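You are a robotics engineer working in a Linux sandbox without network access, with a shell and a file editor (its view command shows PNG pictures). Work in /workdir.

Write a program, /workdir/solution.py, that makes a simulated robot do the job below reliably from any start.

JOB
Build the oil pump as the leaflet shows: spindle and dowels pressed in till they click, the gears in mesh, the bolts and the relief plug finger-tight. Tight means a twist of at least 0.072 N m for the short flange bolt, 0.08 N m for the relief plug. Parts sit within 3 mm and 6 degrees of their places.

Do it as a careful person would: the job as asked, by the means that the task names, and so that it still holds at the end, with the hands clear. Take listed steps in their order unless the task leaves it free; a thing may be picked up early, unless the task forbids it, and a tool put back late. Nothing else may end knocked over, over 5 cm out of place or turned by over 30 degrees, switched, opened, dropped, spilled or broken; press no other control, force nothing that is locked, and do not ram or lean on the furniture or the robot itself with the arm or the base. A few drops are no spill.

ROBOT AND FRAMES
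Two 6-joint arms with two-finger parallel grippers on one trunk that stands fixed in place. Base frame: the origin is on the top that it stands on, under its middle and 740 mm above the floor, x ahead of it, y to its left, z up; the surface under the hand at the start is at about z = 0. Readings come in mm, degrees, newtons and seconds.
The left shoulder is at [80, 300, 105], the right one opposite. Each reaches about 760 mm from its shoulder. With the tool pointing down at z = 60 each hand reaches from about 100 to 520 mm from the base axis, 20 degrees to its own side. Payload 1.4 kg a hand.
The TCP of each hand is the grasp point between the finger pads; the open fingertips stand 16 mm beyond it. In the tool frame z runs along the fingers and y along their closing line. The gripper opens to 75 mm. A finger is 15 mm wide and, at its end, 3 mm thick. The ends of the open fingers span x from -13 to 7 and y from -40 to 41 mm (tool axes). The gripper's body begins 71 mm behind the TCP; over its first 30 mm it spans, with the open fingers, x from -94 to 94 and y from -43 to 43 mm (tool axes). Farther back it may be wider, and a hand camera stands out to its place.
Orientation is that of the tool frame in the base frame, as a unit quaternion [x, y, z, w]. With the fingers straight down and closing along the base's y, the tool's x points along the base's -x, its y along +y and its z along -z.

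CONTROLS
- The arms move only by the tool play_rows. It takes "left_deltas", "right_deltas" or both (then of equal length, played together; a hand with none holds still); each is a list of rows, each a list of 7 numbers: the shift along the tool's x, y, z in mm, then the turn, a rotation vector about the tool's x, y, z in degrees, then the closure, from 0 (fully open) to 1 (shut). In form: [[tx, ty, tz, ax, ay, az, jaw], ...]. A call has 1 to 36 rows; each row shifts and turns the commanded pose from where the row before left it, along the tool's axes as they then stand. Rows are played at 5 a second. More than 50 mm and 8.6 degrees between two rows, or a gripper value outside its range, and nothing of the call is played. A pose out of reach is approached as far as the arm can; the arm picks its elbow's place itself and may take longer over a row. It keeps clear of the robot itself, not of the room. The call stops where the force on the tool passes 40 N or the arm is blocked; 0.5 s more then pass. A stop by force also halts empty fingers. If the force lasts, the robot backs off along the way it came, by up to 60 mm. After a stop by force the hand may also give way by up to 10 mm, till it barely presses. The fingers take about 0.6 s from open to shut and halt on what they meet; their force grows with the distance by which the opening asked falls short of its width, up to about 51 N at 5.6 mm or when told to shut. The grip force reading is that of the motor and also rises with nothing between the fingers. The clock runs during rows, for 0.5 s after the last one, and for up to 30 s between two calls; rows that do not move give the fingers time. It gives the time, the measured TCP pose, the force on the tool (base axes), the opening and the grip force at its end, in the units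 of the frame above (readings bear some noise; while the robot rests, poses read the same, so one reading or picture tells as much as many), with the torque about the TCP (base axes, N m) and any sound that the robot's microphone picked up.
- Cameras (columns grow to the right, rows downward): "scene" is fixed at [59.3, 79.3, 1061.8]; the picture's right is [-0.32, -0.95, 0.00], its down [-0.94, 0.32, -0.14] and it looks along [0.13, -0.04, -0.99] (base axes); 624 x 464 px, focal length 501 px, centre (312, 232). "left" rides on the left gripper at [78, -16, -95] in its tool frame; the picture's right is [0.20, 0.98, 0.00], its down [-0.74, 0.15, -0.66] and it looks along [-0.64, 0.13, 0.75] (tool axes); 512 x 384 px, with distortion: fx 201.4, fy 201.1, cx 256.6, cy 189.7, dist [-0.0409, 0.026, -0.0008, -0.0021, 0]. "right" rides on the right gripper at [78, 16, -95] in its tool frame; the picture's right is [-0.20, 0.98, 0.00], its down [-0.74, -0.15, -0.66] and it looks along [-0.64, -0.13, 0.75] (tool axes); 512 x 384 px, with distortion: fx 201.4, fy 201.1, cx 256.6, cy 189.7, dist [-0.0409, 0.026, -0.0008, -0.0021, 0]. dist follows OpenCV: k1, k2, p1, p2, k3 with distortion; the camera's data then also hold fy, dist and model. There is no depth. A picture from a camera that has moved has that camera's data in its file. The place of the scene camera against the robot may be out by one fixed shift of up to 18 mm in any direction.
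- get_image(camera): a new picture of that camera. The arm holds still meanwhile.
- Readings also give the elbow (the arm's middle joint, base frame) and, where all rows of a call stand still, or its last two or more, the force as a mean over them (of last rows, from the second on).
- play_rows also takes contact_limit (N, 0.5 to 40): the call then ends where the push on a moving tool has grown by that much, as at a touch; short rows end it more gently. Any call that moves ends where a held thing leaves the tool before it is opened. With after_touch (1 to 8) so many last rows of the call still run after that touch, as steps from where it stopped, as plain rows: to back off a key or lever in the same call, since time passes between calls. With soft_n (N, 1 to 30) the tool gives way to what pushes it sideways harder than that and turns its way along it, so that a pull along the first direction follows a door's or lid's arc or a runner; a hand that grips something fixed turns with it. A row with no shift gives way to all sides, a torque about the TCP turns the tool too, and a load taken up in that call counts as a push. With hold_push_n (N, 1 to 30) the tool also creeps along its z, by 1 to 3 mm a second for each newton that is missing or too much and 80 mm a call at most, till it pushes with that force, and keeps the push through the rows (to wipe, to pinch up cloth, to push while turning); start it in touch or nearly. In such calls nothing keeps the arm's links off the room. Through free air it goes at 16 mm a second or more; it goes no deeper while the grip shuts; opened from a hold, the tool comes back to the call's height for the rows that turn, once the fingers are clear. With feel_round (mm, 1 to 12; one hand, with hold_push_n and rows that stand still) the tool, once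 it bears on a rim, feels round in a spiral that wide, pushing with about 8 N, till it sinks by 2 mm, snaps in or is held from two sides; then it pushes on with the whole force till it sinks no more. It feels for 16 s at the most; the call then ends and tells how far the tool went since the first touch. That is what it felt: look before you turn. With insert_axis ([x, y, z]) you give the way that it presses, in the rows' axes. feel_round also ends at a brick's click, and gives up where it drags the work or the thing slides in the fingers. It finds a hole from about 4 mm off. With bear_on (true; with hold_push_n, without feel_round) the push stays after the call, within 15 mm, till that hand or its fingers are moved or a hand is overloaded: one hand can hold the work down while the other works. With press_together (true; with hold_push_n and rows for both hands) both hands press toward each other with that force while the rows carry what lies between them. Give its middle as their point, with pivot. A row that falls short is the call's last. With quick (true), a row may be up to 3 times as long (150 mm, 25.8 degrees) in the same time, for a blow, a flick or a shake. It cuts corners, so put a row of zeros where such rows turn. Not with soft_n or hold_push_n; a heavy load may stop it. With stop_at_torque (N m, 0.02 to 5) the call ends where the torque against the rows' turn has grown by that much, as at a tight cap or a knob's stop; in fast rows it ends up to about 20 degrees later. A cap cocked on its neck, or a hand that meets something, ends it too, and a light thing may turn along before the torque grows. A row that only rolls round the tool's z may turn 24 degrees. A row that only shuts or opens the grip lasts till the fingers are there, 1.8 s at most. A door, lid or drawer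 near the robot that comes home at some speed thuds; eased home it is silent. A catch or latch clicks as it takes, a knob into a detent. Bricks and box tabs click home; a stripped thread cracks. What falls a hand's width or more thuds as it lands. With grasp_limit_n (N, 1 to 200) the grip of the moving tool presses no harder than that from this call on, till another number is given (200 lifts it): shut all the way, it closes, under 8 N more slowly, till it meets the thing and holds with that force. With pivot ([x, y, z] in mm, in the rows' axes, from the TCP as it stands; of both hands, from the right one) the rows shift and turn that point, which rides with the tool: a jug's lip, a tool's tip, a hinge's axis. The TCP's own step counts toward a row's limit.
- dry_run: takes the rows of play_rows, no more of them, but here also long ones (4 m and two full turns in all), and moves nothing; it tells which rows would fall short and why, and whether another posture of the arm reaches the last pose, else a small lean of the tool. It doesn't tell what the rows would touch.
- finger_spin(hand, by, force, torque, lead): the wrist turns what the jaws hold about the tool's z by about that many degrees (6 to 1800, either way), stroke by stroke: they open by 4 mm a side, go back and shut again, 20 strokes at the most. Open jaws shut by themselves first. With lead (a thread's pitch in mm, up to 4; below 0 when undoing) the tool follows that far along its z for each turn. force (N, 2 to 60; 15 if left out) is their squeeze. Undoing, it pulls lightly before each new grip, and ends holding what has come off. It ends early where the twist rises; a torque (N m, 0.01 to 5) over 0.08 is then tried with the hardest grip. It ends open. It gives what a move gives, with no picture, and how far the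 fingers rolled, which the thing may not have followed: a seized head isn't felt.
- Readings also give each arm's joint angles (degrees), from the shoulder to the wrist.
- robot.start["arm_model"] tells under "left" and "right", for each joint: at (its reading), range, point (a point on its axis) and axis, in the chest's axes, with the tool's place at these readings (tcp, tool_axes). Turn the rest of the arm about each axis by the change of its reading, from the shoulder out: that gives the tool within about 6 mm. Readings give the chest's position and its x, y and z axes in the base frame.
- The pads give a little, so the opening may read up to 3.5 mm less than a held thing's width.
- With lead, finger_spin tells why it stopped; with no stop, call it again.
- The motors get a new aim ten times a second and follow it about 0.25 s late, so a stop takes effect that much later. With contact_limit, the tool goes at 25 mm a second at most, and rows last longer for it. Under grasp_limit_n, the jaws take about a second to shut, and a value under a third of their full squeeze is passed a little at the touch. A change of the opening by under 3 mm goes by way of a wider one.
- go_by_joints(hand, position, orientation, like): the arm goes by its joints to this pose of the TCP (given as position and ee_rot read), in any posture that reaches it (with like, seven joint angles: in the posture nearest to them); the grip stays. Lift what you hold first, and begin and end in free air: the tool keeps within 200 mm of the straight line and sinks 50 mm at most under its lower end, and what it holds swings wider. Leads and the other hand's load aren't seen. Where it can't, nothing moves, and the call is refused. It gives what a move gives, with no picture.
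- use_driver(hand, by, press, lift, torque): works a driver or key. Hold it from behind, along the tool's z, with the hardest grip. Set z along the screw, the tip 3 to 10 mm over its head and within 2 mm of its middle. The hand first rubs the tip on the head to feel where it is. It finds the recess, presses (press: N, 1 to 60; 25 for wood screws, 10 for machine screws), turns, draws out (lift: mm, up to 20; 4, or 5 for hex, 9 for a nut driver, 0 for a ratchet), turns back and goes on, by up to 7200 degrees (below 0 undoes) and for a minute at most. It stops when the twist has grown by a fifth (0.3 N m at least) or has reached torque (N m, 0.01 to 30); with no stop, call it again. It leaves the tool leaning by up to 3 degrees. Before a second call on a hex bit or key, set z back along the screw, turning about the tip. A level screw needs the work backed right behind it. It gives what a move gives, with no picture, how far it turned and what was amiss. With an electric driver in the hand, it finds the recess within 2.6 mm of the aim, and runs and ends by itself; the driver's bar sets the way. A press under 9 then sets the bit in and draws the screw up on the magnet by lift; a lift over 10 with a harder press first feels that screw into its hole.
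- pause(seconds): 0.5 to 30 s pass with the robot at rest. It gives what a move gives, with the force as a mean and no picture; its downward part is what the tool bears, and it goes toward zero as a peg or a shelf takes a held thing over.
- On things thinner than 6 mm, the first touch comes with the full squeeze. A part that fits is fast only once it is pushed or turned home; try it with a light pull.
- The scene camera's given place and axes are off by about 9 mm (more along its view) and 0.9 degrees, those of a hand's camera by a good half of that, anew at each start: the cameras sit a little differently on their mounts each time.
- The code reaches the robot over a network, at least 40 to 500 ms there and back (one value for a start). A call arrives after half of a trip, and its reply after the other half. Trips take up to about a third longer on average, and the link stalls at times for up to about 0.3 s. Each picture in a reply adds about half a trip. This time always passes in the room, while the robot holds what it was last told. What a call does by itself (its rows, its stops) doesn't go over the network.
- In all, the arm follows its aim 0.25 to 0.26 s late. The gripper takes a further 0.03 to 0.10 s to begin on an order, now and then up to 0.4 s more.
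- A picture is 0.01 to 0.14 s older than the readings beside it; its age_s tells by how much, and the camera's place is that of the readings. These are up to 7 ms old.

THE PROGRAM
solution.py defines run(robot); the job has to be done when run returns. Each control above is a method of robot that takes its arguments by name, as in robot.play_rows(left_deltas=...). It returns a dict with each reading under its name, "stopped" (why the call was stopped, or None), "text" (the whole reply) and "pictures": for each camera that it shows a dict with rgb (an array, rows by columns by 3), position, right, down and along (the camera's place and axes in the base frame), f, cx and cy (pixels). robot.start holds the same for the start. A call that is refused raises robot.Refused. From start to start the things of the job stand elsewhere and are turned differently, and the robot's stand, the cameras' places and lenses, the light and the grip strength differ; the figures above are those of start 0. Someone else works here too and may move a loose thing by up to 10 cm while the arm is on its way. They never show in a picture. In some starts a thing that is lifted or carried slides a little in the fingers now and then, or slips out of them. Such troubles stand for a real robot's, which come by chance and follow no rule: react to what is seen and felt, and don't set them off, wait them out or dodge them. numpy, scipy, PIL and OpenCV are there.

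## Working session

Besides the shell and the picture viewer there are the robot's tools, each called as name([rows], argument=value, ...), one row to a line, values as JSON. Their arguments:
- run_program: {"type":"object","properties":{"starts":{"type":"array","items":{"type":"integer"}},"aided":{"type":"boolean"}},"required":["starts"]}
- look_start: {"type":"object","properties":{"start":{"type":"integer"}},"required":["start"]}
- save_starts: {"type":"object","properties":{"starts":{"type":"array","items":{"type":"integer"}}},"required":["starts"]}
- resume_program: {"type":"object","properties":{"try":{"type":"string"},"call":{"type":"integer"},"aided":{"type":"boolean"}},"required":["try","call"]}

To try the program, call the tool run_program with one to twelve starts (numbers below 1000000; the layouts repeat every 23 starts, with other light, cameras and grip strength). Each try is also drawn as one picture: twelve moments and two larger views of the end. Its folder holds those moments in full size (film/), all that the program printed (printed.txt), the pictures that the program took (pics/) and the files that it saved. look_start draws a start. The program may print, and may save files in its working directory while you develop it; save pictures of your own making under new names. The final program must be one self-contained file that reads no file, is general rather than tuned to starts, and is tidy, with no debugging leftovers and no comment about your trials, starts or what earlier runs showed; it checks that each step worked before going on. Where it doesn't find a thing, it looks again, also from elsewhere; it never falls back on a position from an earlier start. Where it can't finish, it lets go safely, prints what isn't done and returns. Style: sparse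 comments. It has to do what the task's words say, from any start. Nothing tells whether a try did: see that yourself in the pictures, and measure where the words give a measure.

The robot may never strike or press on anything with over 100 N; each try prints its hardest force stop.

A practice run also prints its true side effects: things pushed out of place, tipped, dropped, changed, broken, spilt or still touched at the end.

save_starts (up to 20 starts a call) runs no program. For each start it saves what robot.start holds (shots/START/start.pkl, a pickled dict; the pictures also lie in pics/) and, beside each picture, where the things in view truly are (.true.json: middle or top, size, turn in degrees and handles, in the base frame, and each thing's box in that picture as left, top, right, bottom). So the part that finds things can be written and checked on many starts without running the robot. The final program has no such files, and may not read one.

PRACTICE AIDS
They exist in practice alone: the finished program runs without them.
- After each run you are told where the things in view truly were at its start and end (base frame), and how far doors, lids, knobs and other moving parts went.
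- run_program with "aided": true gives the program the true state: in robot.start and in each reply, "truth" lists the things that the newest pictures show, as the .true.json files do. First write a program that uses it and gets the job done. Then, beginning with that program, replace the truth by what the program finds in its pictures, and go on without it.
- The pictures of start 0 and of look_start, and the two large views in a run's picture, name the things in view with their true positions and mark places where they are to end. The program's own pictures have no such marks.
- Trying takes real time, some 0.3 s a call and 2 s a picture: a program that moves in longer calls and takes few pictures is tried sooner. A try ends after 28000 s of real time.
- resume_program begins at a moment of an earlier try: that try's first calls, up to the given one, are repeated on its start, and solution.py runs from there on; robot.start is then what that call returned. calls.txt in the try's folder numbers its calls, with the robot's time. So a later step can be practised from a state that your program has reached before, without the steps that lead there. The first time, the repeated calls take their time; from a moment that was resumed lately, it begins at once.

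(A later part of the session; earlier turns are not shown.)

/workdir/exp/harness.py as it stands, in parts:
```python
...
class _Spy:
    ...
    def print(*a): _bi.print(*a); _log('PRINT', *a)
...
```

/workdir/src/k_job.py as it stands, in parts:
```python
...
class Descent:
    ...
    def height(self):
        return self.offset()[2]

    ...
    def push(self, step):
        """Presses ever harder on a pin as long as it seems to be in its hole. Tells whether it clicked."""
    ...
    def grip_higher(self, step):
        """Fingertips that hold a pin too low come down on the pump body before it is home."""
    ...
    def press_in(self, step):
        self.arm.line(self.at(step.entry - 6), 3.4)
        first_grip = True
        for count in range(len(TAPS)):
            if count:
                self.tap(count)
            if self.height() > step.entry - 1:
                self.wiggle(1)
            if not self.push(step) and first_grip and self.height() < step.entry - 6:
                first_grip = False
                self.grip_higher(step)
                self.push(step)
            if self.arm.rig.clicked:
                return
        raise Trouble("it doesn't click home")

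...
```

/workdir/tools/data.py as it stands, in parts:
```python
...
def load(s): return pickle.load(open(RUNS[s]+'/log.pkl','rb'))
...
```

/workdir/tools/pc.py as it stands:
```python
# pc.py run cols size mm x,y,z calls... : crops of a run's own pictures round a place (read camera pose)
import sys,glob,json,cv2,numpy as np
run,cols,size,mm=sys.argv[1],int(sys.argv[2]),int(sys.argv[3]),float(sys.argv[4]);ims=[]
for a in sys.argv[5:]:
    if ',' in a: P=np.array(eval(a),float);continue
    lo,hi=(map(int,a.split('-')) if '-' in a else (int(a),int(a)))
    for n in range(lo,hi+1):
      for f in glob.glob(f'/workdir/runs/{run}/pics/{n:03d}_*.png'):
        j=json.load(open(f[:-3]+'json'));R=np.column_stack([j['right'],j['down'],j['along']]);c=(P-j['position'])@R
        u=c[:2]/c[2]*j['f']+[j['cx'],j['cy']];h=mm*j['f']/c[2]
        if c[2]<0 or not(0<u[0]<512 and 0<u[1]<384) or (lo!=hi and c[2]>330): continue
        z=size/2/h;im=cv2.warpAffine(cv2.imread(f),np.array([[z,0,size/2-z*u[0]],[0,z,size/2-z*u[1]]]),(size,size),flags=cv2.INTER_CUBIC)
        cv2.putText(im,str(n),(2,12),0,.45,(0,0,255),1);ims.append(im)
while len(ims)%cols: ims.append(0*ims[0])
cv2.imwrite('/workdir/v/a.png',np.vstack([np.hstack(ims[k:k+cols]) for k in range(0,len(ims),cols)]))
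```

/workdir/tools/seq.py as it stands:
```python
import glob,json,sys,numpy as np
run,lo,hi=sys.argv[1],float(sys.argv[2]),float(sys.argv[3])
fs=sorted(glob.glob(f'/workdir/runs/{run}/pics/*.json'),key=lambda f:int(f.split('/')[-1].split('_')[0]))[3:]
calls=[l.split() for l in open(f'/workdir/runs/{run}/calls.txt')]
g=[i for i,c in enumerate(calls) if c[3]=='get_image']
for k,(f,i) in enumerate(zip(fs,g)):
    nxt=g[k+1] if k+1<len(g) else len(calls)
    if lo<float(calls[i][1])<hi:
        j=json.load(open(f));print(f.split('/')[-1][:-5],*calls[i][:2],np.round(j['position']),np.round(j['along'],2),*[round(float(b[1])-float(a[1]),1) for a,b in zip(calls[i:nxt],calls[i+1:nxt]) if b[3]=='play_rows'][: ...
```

```bash
cd /workdir; cat src/*.py > solution.py; cp -r src src_038; awk '{printf "%s:%.1f%s ", $1, $2-p, substr($4,1,1); p=$2; if (NR%10==0) printf "[%s] ", $2}' runs/038_start150/calls.txt; echo; cd tools; python seq.py 038_start150 0 260 | cut -c1-90; python pc.py 038_start150 5 300 90 290,-165,34 1-160; python lint.py 2>&1 | tail -5
```

```text
1:0.9d 2:5.7p 3:0.2d 4:2.8p 5:0.2g 6:0.7d 7:1.3p 8:3.7p 9:1.1p 10:2.5p [19.1] 11:0.7d 12:4.5p 13:0.2g 14:0.6d 15:1.4p 16:1.6p 17:0.3g 18:2.8p 19:2.5p 20:1.5p [35.2] 21:1.3p 22:1.4p 23:1.6p 24:1.4p 25:1.6p 26:1.5p 27:1.0p 28:1.5p 29:3.0p 30:1.0p [50.5] 31:1.6p 32:1.4p 33:1.5p 34:1.5p 35:1.5p 36:1.5p 37:3.5p 38:2.4p 39:2.5p 40:2.5p [70.4] 41:2.5p 42:1.6p 43:1.4p 44:1.5p 45:1.5p 46:1.5p 47:1.5p 48:1.5p 49:3.5p 50:2.5p [89.4] 51:2.5p 52:1.7p 53:1.3p 54:1.4p 55:1.5p 56:1.5p 57:1.5p 58:1.5p 59:3.5p 60:2.5p [108.3] 61:2.5p 62:2.5p 63:1.7p 64:1.3p 65:1.6p 66:1.5p 67:1.5p 68:1.5p 69:1.5p 70:3.5p [127.4] 71:2.5p 72:2.5p 73:2.5p 74:2.5p 75:1.7p 76:1.2p 77:1.5p 78:1.5p 79:1.5p 80:1.5p [146.3] 81:1.5p 82:2.4p 83:0.6d 84:1.3p 85:0.2g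 86:1.0d 87:1.5p 88:2.4p 89:1.7p 90:0.2g [159.1] 91:2.8p 92:2.5p 93:1.5p 94:1.3p 95:1.5p 96:1.5p 97:1.4p 98:1.5p 99:1.5p 100:1.1p [175.7] 101:1.5p 102:2.9p 103:2.5p 104:1.1p 105:1.5p 106:1.5p 107:1.5p 108:1.1p 109:1.4p 110:1.9p [192.6] 111:0.6d 112:2.7p 113:0.1g 114:0.7d 115:1.4p 116:3.9p 117:2.4p 118:1.1p 119:2.3p 120:0.6d [208.4] 121:4.5p 122:0.2g 123:0.7d 124:1.8p 125:1.7p 126:0.1g 127:3.0p 128:1.5p 129:1.3p 130:1.7p [224.9] 131:1.5p 132:1.4p 133:1.5p 134:1.5p 135:1.3p 136:1.4p 137:2.7p 138:1.1p 139:1.5p 140:1.5p [240.3] 141:1.5p 142:1.5p 143:1.1p 144:1.1p 145:2.1p 146:0.2d 147:5.5p 
006_right 5 9.8 [105. -48. 182.] [ 0.64 -0.17 -0.75] 1.3 3.7 1.1 2.5 4.5
017_right 13 24.5 [ 326. -203.  189.] [-0.37  0.56 -0.74] 1.4 1.6
021_right 17 28.4 [ 329. -229.  158.] [-0.36  0.56 -0.75] 2.8 2.5 1.5 1.3 1.4 1.6 1.4 1.6 
107_right 85 152.3 [ 329. -208.  184.] [-0.39  0.58 -0.72] 1.5 2.4 1.7
113_right 90 159.1 [ 332. -200.  162.] [-0.47  0.49 -0.73] 2.8 2.5 1.5 1.3 1.5 1.5 1.4 1.5
140_right 113 196.0 [420.  73. 190.] [-0.52  0.41 -0.75] 1.4 3.9 2.4 1.1 2.3 4.5
150_right 122 213.1 [ 271. -189.  192.] [ 0.67  0.15 -0.73] 1.8 1.7
155_right 126 217.4 [ 282. -113.  163.] [ 0.68 -0.08 -0.73] 3.0 1.5 1.3 1.7 1.5 1.4 1.5 1.
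unused name MAT 840
undefined set()
max line 146 4 2411
['# Then the least and most that the fingers may read on it, and how far they open to let it go.']
```

View /workdir/v/a.png

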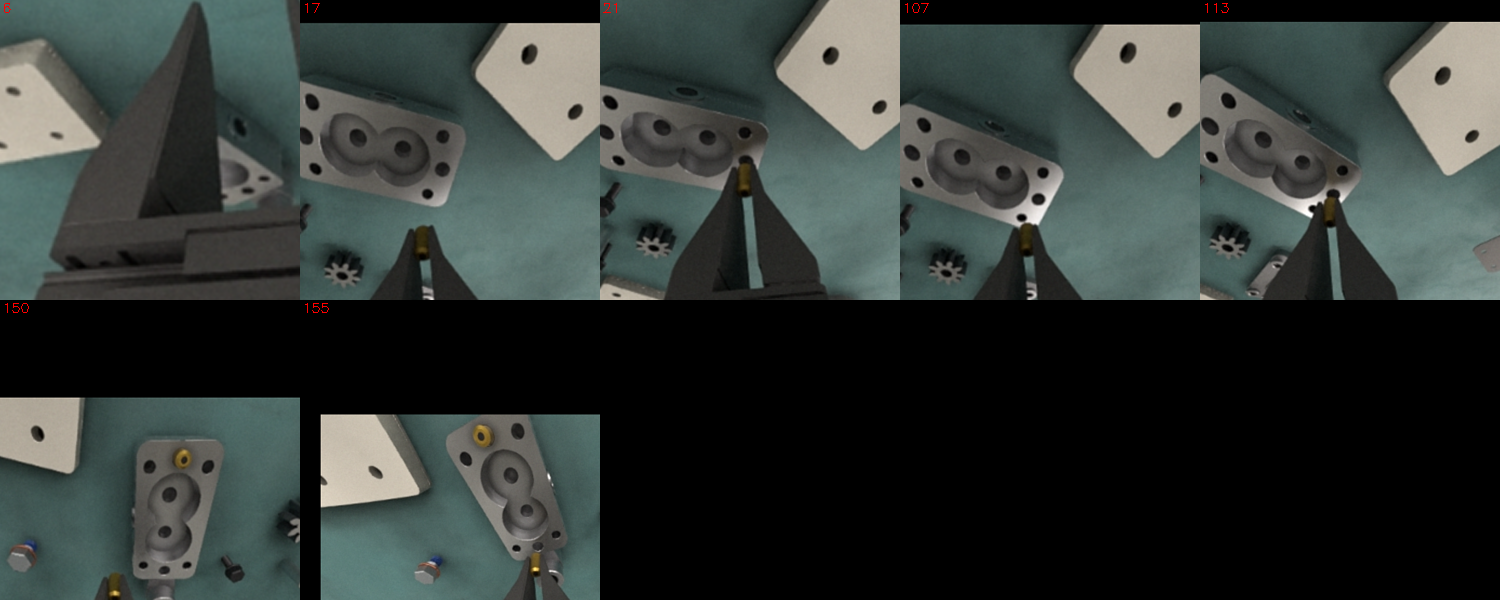

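```bash
cd /workdir; python - <<'E'
def sub(p,a,b):
    s=open(p).read();assert s.count(a)==1,(p,a);open(p,'w').write(s.replace(a,b))
sub('src/k_job.py','''        first_grip = True
''','''        regrips = 0
''')
sub('src/k_job.py','''            if not self.push(step) and first_grip and self.height() < step.entry - 6:
                first_grip = False
                self.grip_higher(step)
                self.push(step)
''','''            while not self.push(step) and regrips < 2 and self.height() < step.entry - 6:
                self.grip_higher(step)
                regrips += 1
''')
E
cat src/*.py > solution.py; rm -rf src_039; cp -r src src_039; python -c "exec(open('solution.py').read()); print('ok')"; (cd tools; python lint.py); sed -n 840p solution.py; grep -c "open(\|pickle\|truth" solution.py; sed -n '/def push/,/def touch_down/p' solution.py
```

```text
ok
unused name MAT 840
undefined set()
max line 146 4 2411
['# Then the least and most that the fingers may read on it, and how far they open to let it go.']
            with contextlib.suppress(Trouble):
0
    def push(self, step):
        """Presses ever harder on a pin as long as it seems to be in its hole. Tells whether it clicked."""
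        arm, touched = self.arm, self.height()
        for force in (4, 8, 12, 16, 20, 24):
            if arm.rig.clicked or force > 8 and self.height() > max(step.entry - 7.5, touched - 2.8):
                break
            command = arm.aim(self.at(self.height()), force)
            arm.play(between(arm.command, command, 4) + [command])
            if not arm.rig.clicked and self.height() < step.depth - 6 - force / 6:
                raise Trouble("there is nothing under it")
        return arm.rig.clicked

    def grip_higher(self, step):
        """Fingertips that hold a pin too low come down on the pump body before it is home."""
        arm, hold = self.arm, self.arm.load.hold
        arm.let_go(HANDLING[step.kind].release)
        pin = arm.pose() @ hold
        arm.settle(self.at(self.height() + 4.5))
        arm.load = Load(step.kind, squared(inverse(arm.pose()) @ pin))
        arm.play([0])
        self.level = self.meant = self.at(self.height() - step.depth - 2.5)

    def press_in(self, step):
        self.arm.line(self.at(step.entry - 6), 3.4)
        regrips = 0
        for count in range(len(TAPS)):
            if count:
                self.tap(count)
            if self.height() > step.entry - 1:
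                self.wiggle(1)
            while not self.push(step) and regrips < 2 and self.height() < step.entry - 6:
                self.grip_higher(step)
                regrips += 1
            if self.arm.rig.clicked:
                return
        raise Trouble("it doesn't click home")

    def touch_down(self):
```

run_program(starts=[170,173,176,159,160,161,162,163])

```text
start 170: the program ran to its end; ended at 1610 s after 818 calls; force stops 0; side effects: none; picture: runs/039_start170/film.png
truly, at the start (base frame, mm): oil pump body middle [233.0, 122.0, 25.0], turned 0.0 degrees; idler gear middle [366.0, 226.0, 10.0], turned 46.0 degrees; drive gear middle [111.0, 167.0, 28.0], turned 0.0 degrees; pump cover middle [365.0, -11.0, 8.0], turned 86.0 degrees; relief plunger middle [437.0, 218.0, 9.0], turned 126.0 degrees; idler spindle middle [123.0, 375.0, 20.0], turned -154.0 degrees; dowel middle [376.0, 149.0, 12.0], turned -98.0 degrees; dowel middle [195.0, 200.0, 12.0], turned -103.0 degrees; short flange bolt middle [192.0, 23.0, 18.0], turned 26.0 degrees; short flange bolt middle [164.0, -186.0, 18.0], turned 118.0 degrees; short flange bolt middle [419.0, 162.0, 18.0], turned -102.0 degrees; short flange bolt middle [74.0, -113.0, 18.0], turned -81.0 degrees; relief plug middle [446.0, 43.0, 18.0], turned -78.0 degrees; pump parts holder middle [270.0, 380.0, 7.0], turned -90.0 degrees; short bolt holder middle [265.0, -90.0, 11.0], turned -90.0 degrees; leaflet middle [625.0, 85.0, 133.0], turned -80.0 degrees
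truly, at the end (base frame, mm): oil pump body middle [237.0, 118.0, 25.0], turned -3.0 degrees; drive gear middle [232.0, 119.0, 32.0], turned 157.0 degrees; pump cover middle [217.0, 120.0, 42.0], turned -2.0 degrees; relief plunger middle [295.0, 116.0, 17.0], turned 61.0 degrees; dowel middle [262.0, 117.0, 35.0], turned 25.0 degrees; dowel middle [173.0, 121.0, 35.0], turned -139.0 degrees; short flange bolt middle [177.0, 101.0, 42.0], turned -179.0 degrees; short flange bolt middle [255.0, 98.0, 42.0], turned -139.0 degrees; short flange bolt middle [257.0, 138.0, 42.0], turned -43.0 degrees; short flange bolt middle [179.0, 141.0, 42.0], turned -47.0 degrees; relief plug middle [295.0, 116.0, 45.0], turned 97.0 degrees; pump parts holder middle [270.0, 380.0, 7.0], turned -90.0 degrees; short bolt holder middle [266.0, -93.0, 11.0], turned -90.0 degrees
spindle: it slipped from the fingers
bolt: it slipped from the fingers
bolt: the right hand doesn't get to its place
The pump is built.

start 173: the program ran to its end; ended at 963 s after 501 calls; force stops 0; side effects: none; picture: runs/039_start173/film.png
truly, at the start (base frame, mm): oil pump body middle [347.0, -142.0, 25.0], turned 23.0 degrees; idler gear middle [296.0, -15.0, 10.0], turned -119.0 degrees; drive gear middle [314.0, 345.0, 28.0], turned 137.0 degrees; pump cover middle [211.0, 12.0, 8.0], turned 102.0 degrees; relief plunger middle [404.0, 110.0, 9.0], turned 38.0 degrees; idler spindle middle [343.0, 9.0, 20.0], turned -6.0 degrees; dowel middle [365.0, 115.0, 12.0], turned -178.0 degrees; short flange bolt middle [335.0, 42.0, 18.0], turned 177.0 degrees; short flange bolt middle [354.0, -57.0, 18.0], turned -141.0 degrees; short flange bolt middle [437.0, -19.0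, 18.0], turned -127.0 degrees; short flange bolt middle [465.0, 39.0, 18.0], turned 57.0 degrees; relief plug middle [386.0, -258.0, 18.0], turned -59.0 degrees; short bolt holder middle [265.0, -290.0, 11.0], turned -90.0 degrees; pump parts holder middle [270.0, 180.0, 7.0], turned -90.0 degrees; leaflet middle [627.0, -72.0, 133.0], turned -79.0 degrees; red bench bin middle [690.0, 430.0, 38.0], turned -88.0 degrees
truly, at the end (base frame, mm): oil pump body middle [348.0, -139.0, 25.0], turned 20.0 degrees; idler gear middle [315.0, -151.0, 24.0], turned 90.0 degrees; drive gear middle [345.0, -140.0, 32.0], turned -9.0 degrees; pump cover middle [330.0, -146.0, 42.0], turned 20.0 degrees; idler spindle middle [315.0, -151.0, 23.0], turned 46.0 degrees; dowel middle [288.0, -161.0, 35.0], turned -141.0 degrees; dowel middle [372.0, -130.0, 35.0], turned 37.0 degrees; short flange bolt middle [359.0, -113.0, 42.0], turned 169.0 degrees; short flange bolt middle [300.0, -178.0, 42.0], turned -41.0 degrees; short flange bolt middle [286.0, -140.0, 42.0], turned -122.0 degrees; short flange bolt middle [373.0, -151.0, 42.0], turned -6.0 degrees; relief plug middle [403.0, -119.0, 45.0], turned 69.0 degrees; short bolt holder middle [265.0, -290.0, 11.0], turned -90.0 degrees; pump parts holder middle [270.0, 180.0, 7.0], turned -90.0 degrees
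The pump is built.

start 176: the program ran to its end; ended at 1081 s after 584 calls; force stops 0; side effects: none; picture: runs/039_start176/film.png
truly, at the start (base frame, mm): oil pump body middle [368.0, 199.0, 25.0], turned -2.0 degrees; idler gear middle [216.0, 208.0, 10.0], turned 29.0 degrees; drive gear middle [408.0, 291.0, 28.0], turned -157.0 degrees; pump cover middle [165.0, 101.0, 8.0], turned -30.0 degrees; relief plunger middle [222.0, 516.0, 9.0], turned -130.0 degrees; idler spindle middle [391.0, 380.0, 20.0], turned 147.0 degrees; dowel middle [143.0, 239.0, 12.0], turned -179.0 degrees; dowel middle [138.0, 296.0, 12.0], turned -28.0 degrees; short flange bolt middle [409.0, -173.0, 18.0], turned -54.0 degrees; short flange bolt middle [320.0, 79.0, 18.0], turned 167.0 degrees; short flange bolt middle [441.0, 67.0, 18.0], turned -134.0 degrees; short flange bolt middle [267.0, 128.0, 18.0], turned 100.0 degrees; relief plug middle [257.0, -205.0, 18.0], turned -18.0 degrees; pump parts holder middle [270.0, 380.0, 7.0], turned -90.0 degrees; short bolt holder middle [265.0, -90.0, 11.0], turned -90.0 degrees; leaflet middle [612.0, 89.0, 133.0], turned -101.0 degrees
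truly, at the end (base frame, mm): oil pump body middle [372.0, 196.0, 25.0], turned -5.0 degrees; drive gear middle [369.0, 196.0, 32.0], turned -57.0 degrees; pump cover middle [353.0, 198.0, 42.0], turned -5.0 degrees; relief plunger middle [430.0, 190.0, 17.0], turned -110.0 degrees; dowel middle [308.0, 202.0, 35.0], turned 50.0 degrees; dowel middle [397.0, 194.0, 35.0], turned -80.0 degrees; short flange bolt middle [390.0, 174.0, 42.0], turned 0.0 degrees; short flange bolt middle [316.0, 221.0, 42.0], turned -143.0 degrees; short flange bolt middle [393.0, 214.0, 42.0], turned -95.0 degrees; short flange bolt middle [312.0, 181.0, 42.0], turned 148.0 degrees; relief plug middle [430.0, 191.0, 45.0], turned 35.0 degrees; pump parts holder middle [270.0, 380.0, 7.0], turned -90.0 degrees; short bolt holder middle [265.0, -90.0, 11.0], turned -90.0 degrees
The pump is built.

start 159: the program ran to its end; ended at 1311 s after 629 calls; force stops 0; side effects: none; picture: runs/039_start159/film.png
truly, at the start (base frame, mm): oil pump body middle [333.0, 39.0, 25.0], turned -153.0 degrees; idler gear middle [114.0, 133.0, 10.0], turned 47.0 degrees; drive gear middle [388.0, 188.0, 28.0], turned -6.0 degrees; pump cover middle [398.0, -338.0, 8.0], turned 171.0 degrees; relief plunger middle [453.0, 109.0, 9.0], turned -122.0 degrees; idler spindle middle [183.0, -38.0, 20.0], turned -50.0 degrees; dowel middle [216.0, 55.0, 12.0], turned -19.0 degrees; dowel middle [406.0, -85.0, 12.0], turned -35.0 degrees; short flange bolt middle [299.0, -69.0, 18.0], turned -94.0 degrees; short flange bolt middle [184.0, 31.0, 18.0], turned -169.0 degrees; short flange bolt middle [330.0, -138.0, 18.0], turned 11.0 degrees; short flange bolt middle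 [75.0, -166.0, 18.0], turned -71.0 degrees; relief plug middle [125.0, -161.0, 18.0], turned 4.0 degrees; pump parts holder middle [270.0, 230.0, 7.0], turned -90.0 degrees; short bolt holder middle [265.0, -240.0, 11.0], turned -90.0 degrees; leaflet middle [620.0, -42.0, 133.0], turned -80.0 degrees
truly, at the end (base frame, mm): oil pump body middle [331.0, 42.0, 25.0], turned -157.0 degrees; drive gear middle [334.0, 43.0, 32.0], turned -166.0 degrees; pump cover middle [349.0, 49.0, 42.0], turned -157.0 degrees; relief plunger middle [277.0, 19.0, 17.0], turned 42.0 degrees; dowel middle [308.0, 32.0, 35.0], turned 111.0 degrees; short flange bolt middle [377.0, 83.0, 42.0], turned 94.0 degrees; short flange bolt middle [321.0, 16.0, 42.0], turned -156.0 degrees; short flange bolt middle [393.0, 46.0, 42.0], turned -4.0 degrees; short flange bolt middle [305.0, 52.0, 42.0], turned 6.0 degrees; relief plug middle [277.0, 19.0, 45.0], turned 16.0 degrees; short bolt holder middle [265.0, -240.0, 11.0], turned -90.0 degrees; pump parts holder middle [270.0, 230.0, 7.0], turned -90.0 degrees
plunger: it is no longer where it was
The pump is built.

start 160: the program ran to its end; ended at 1125 s after 513 calls; force stops 0; side effects: none; picture: runs/039_start160/film.png
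truly, at the start (base frame, mm): oil pump body middle [207.0, -172.0, 25.0], turned 115.0 degrees; idler gear middle [378.0, 156.0, 10.0], turned -83.0 degrees; drive gear middle [310.0, 186.0, 28.0], turned 106.0 degrees; pump cover middle [355.0, -279.0, 8.0], turned 90.0 degrees; relief plunger middle [360.0, 269.0, 9.0], turned 62.0 degrees; idler spindle middle [98.0, 26.0, 20.0], turned -48.0 degrees; dowel middle [403.0, 102.0, 12.0], turned 150.0 degrees; dowel middle [359.0, 44.0, 12.0], turned -133.0 degrees; short flange bolt middle [352.0, -112.0, 18.0], turned -139.0 degrees; short flange bolt middle [93.0, -88.0, 18.0], turned -20.0 degrees; short flange bolt middle [218.0, -46.0, 18.0], turned 89.0 degrees; short flange bolt middle [239.0, -479.0, 18.0], turned -153.0 degrees; relief plug middle [302.0, -85.0, 18.0], turned 117.0 degrees; leaflet middle [550.0, -183.0, 133.0], turned -88.0 degrees; short bolt holder middle [215.0, -340.0, 11.0], turned -90.0 degrees; pump parts holder middle [220.0, 130.0, 7.0], turned -90.0 degrees
truly, at the end (base frame, mm): oil pump body middle [209.0, -173.0, 25.0], turned 114.0 degrees; drive gear middle [210.0, -175.0, 32.0], turned 73.0 degrees; pump cover middle [216.0, -190.0, 42.0], turned 114.0 degrees; relief plunger middle [185.0, -119.0, 17.0], turned -13.0 degrees; dowel middle [199.0, -150.0, 35.0], turned -47.0 degrees; dowel middle [234.0, -231.0, 35.0], turned 70.0 degrees; short flange bolt middle [183.0, -163.0, 42.0], turned -3.0 degrees; short flange bolt middle [219.0, -147.0, 42.0], turned 95.0 degrees; short flange bolt middle [214.0, -234.0, 42.0], turned 96.0 degrees; short flange bolt middle [251.0, -218.0, 42.0], turned -12.0 degrees; relief plug middle [185.0, -119.0, 45.0], turned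 136.0 degrees; short bolt holder middle [215.0, -340.0, 11.0], turned -90.0 degrees; pump parts holder middle [220.0, 130.0, 7.0], turned -90.0 degrees
The pump is built.

start 161: the program ran to its end; ended at 1148 s after 575 calls; force stops 0; side effects: none; picture: runs/039_start161/film.png
truly, at the start (base frame, mm): oil pump body middle [286.0, 61.0, 25.0], turned 56.0 degrees; idler gear middle [399.0, 70.0, 10.0], turned -169.0 degrees; drive gear middle [109.0, 110.0, 28.0], turned -106.0 degrees; pump cover middle [393.0, -125.0, 8.0], turned -35.0 degrees; relief plunger middle [294.0, 165.0, 9.0], turned 41.0 degrees; idler spindle middle [360.0, 287.0, 20.0], turned -42.0 degrees; dowel middle [413.0, 274.0, 12.0], turned -38.0 degrees; short flange bolt middle [425.0, -298.0, 18.0], turned 163.0 degrees; short flange bolt middle [101.0, -105.0, 18.0], turned -94.0 degrees; short flange bolt middle [166.0, -62.0, 18.0], turned -35.0 degrees; short flange bolt middle [416.0, -41.0, 18.0], turned -70.0 degrees; relief plug middle [283.0, -67.0, 18.0], turned 83.0 degrees; pump parts holder middle [270.0, 280.0, 7.0], turned -90.0 degrees; short bolt holder middle [265.0, -190.0, 11.0], turned -90.0 degrees; leaflet middle [581.0, 59.0, 133.0], turned -87.0 degrees; red bench bin middle [690.0, 530.0, 38.0], turned -88.0 degrees
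truly, at the end (base frame, mm): oil pump body middle [286.0, 61.0, 25.0], turned 50.0 degrees; drive gear middle [284.0, 59.0, 32.0], turned 39.0 degrees; pump cover middle [274.0, 46.0, 42.0], turned 50.0 degrees; relief plunger middle [324.0, 106.0, 17.0], turned 10.0 degrees; dowel middle [245.0, 12.0, 35.0], turned 29.0 degrees; dowel middle [302.0, 80.0, 35.0], turned 129.0 degrees; short flange bolt middle [264.0, 4.0, 42.0], turned -126.0 degrees; short flange bolt middle [233.0, 29.0, 42.0], turned -57.0 degrees; short flange bolt middle [283.0, 89.0, 42.0], turned 135.0 degrees; short flange bolt middle [314.0, 63.0, 42.0], turned 144.0 degrees; relief plug middle [324.0, 106.0, 45.0], turned 101.0 degrees; pump parts holder middle [270.0, 280.0, 7.0], turned -90.0 degrees; short bolt holder middle [265.0, -190.0, 11.0], turned -90.0 degrees
cover: the fingers missed it
The pump is built.

start 162: the program ran to its end; ended at 1602 s after 822 calls; force stops 0; side effects: none; picture: runs/039_start162/film.png
truly, at the start (base frame, mm): oil pump body middle [197.0, -135.0, 25.0], turned 177.0 degrees; idler gear middle [191.0, 261.0, 10.0], turned 46.0 degrees; drive gear middle [317.0, -117.0, 28.0], turned 124.0 degrees; pump cover middle [385.0, -408.0, 8.0], turned 151.0 degrees; relief plunger middle [299.0, 54.0, 9.0], turned 19.0 degrees; idler spindle middle [302.0, 221.0, 20.0], turned -19.0 degrees; dowel middle [116.0, -1.0, 12.0], turned 102.0 degrees; dowel middle [92.0, 72.0, 12.0], turned -162.0 degrees; short flange bolt middle [241.0, -465.0, 18.0], turned 71.0 degrees; short flange bolt middle [95.0, -167.0, 18.0], turned 142.0 degrees; short flange bolt middle [161.0, 5.0, 18.0], turned -130.0 degrees; short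 flange bolt middle [258.0, -7.0, 18.0], turned -71.0 degrees; relief plug middle [226.0, -217.0, 18.0], turned 148.0 degrees; short bolt holder middle [215.0, -340.0, 11.0], turned -90.0 degrees; leaflet middle [528.0, -75.0, 133.0], turned -94.0 degrees; pump parts holder middle [220.0, 130.0, 7.0], turned -90.0 degrees
truly, at the end (base frame, mm): oil pump body middle [200.0, -136.0, 25.0], turned 173.0 degrees; drive gear middle [203.0, -137.0, 32.0], turned -97.0 degrees; pump cover middle [219.0, -139.0, 42.0], turned 173.0 degrees; short flange bolt middle [255.0, -163.0, 42.0], turned -63.0 degrees; short flange bolt middle [183.0, -114.0, 42.0], turned -164.0 degrees; short flange bolt middle [178.0, -154.0, 42.0], turned -66.0 degrees; short flange bolt middle [260.0, -124.0, 42.0], turned 69.0 degrees; relief plug middle [142.0, -129.0, 45.0], turned -147.0 degrees; short bolt holder middle [215.0, -340.0, 11.0], turned -90.0 degrees; pump parts holder middle [220.0, 130.0, 7.0], turned -90.0 degrees
idler gear: it slipped from the fingers
idler gear: the fingers missed it
idler gear: the fingers missed it
idler gear: the idler gear isn't to be seen
The pump is built.

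start 163: the program ran to its end; ended at 1174 s after 600 calls; force stops 0; side effects: none; picture: runs/039_start163/film.png
truly, at the start (base frame, mm): oil pump body middle [376.0, 202.0, 25.0], turned 118.0 degrees; idler gear middle [409.0, 340.0, 10.0], turned -85.0 degrees; drive gear middle [185.0, 232.0, 28.0], turned 51.0 degrees; pump cover middle [396.0, 26.0, 8.0], turned -143.0 degrees; relief plunger middle [377.0, 485.0, 9.0], turned -81.0 degrees; idler spindle middle [243.0, 277.0, 20.0], turned 155.0 degrees; dowel middle [529.0, 534.0, 12.0], turned 77.0 degrees; dowel middle [149.0, 376.0, 12.0], turned 105.0 degrees; short flange bolt middle [420.0, -69.0, 18.0], turned 63.0 degrees; short flange bolt middle [116.0, -94.0, 18.0], turned 102.0 degrees; short flange bolt middle [360.0, 347.0, 18.0], turned 128.0 degrees; short flange bolt middle [228.0, 137.0, 18.0], turned 180.0 degrees; relief plug middle [355.0, -69.0, 18.0], turned 92.0 degrees; leaflet middle [605.0, 238.0, 133.0], turned -87.0 degrees; pump parts holder middle [270.0, 480.0, 7.0], turned -90.0 degrees; short bolt holder middle [265.0, 10.0, 11.0], turned -90.0 degrees
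truly, at the end (base frame, mm): oil pump body middle [378.0, 202.0, 25.0], turned 117.0 degrees; drive gear middle [379.0, 198.0, 32.0], turned -152.0 degrees; pump cover middle [386.0, 184.0, 42.0], turned 117.0 degrees; relief plunger middle [351.0, 254.0, 17.0], turned -94.0 degrees; dowel middle [366.0, 224.0, 35.0], turned -35.0 degrees; short flange bolt middle [386.0, 140.0, 42.0], turned -120.0 degrees; short flange bolt middle [351.0, 210.0, 42.0], turned 159.0 degrees; short flange bolt middle [386.0, 228.0, 42.0], turned 111.0 degrees; short flange bolt middle [422.0, 159.0, 42.0], turned -60.0 degrees; relief plug middle [351.0, 254.0, 45.0], turned 131.0 degrees; pump parts holder middle [270.0, 480.0, 7.0], turned -90.0 degrees; shell holder middle [190.0, -860.0, 12.0], turned -90.0 degrees
drive gear: it is no longer where it was
The pump is built.
```

```bash
cd /workdir; cmp solution.py runs/039_start163/solution.py && echo same; timeout 60 python - <<'E'
import glob,json,cv2,numpy as np
ends={170:(217,120),173:(330,-146),176:(353,198),159:(349,49),160:(216,-190),161:(274,46),162:(219,-139),163:(386,184)}
rows=[]
for s,(x,y) in ends.items():
    run=f'runs/039_start{s}';P=np.array([x,y,34.])
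    fs=sorted(glob.glob(run+'/pics/*.json'),key=lambda f:int(f.split('/')[-1].split('_')[0]))[3:];ims=[]
    for f in fs[18:]:
        j=json.load(open(f));R=np.column_stack([j['right'],j['down'],j['along']]);c=(P-j['position'])@R
        u=c[:2]/c[2]*j['f']+[j['cx'],j['cy']];h=62*j['f']/c[2]
        if c[2]<0 or not(170<u[0]<345 and 60<u[1]<200) or np.linalg.norm(c)>215: continue
        size=124;z=size/2/h;ims.append(cv2.warpAffine(cv2.imread(f[:-4]+'png'),np.array([[z,0,size/2-z*u[0]],[0,z,size/2-z*u[1]]]),(size,size),flags=cv2.INTER_CUBIC))
    ims=ims[3:18];rows.append(np.hstack(ims+[0*ims[0]]*(15-len(ims))))
cv2.imwrite('v/a.png',(255*(np.vstack(rows)/255)**.7).astype(np.uint8))
ims=[cv2.imread(f'runs/039_start{s}/film.png')[600:1000,50:590] for s in (162,170,173,159,163,161)]
cv2.imwrite('v/b.png',np.vstack([np.hstack(ims[:3]),np.hstack(ims[3:])]))
E
```

```text
same
```

View /workdir/v/a.png

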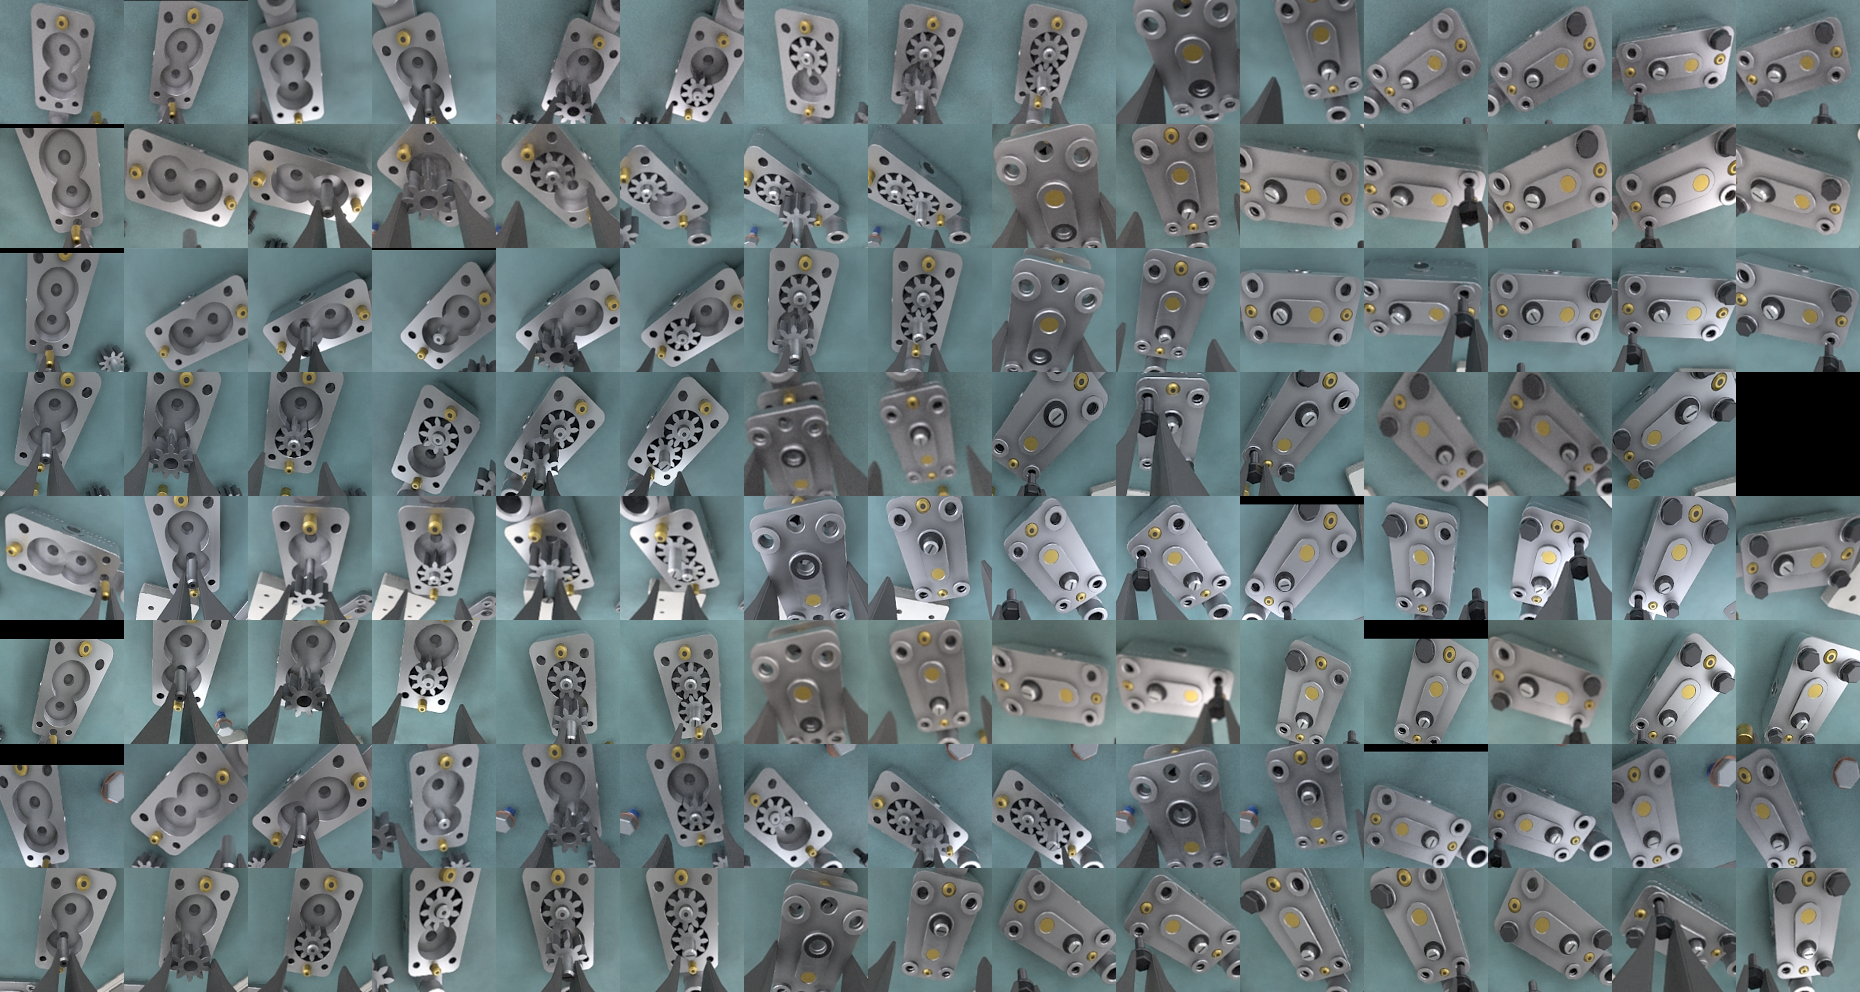

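View /workdir/v/b.png

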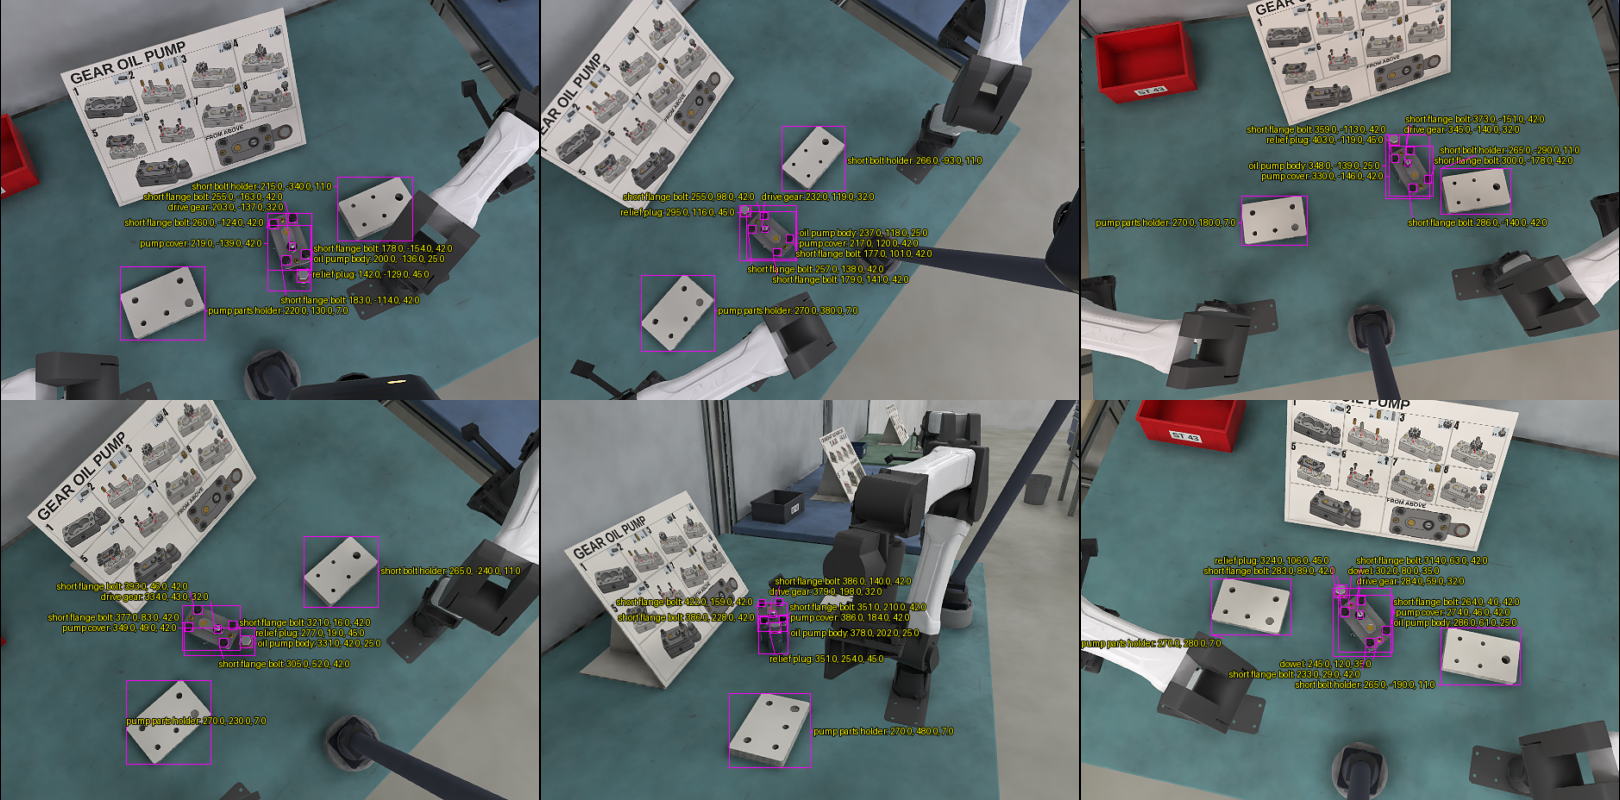

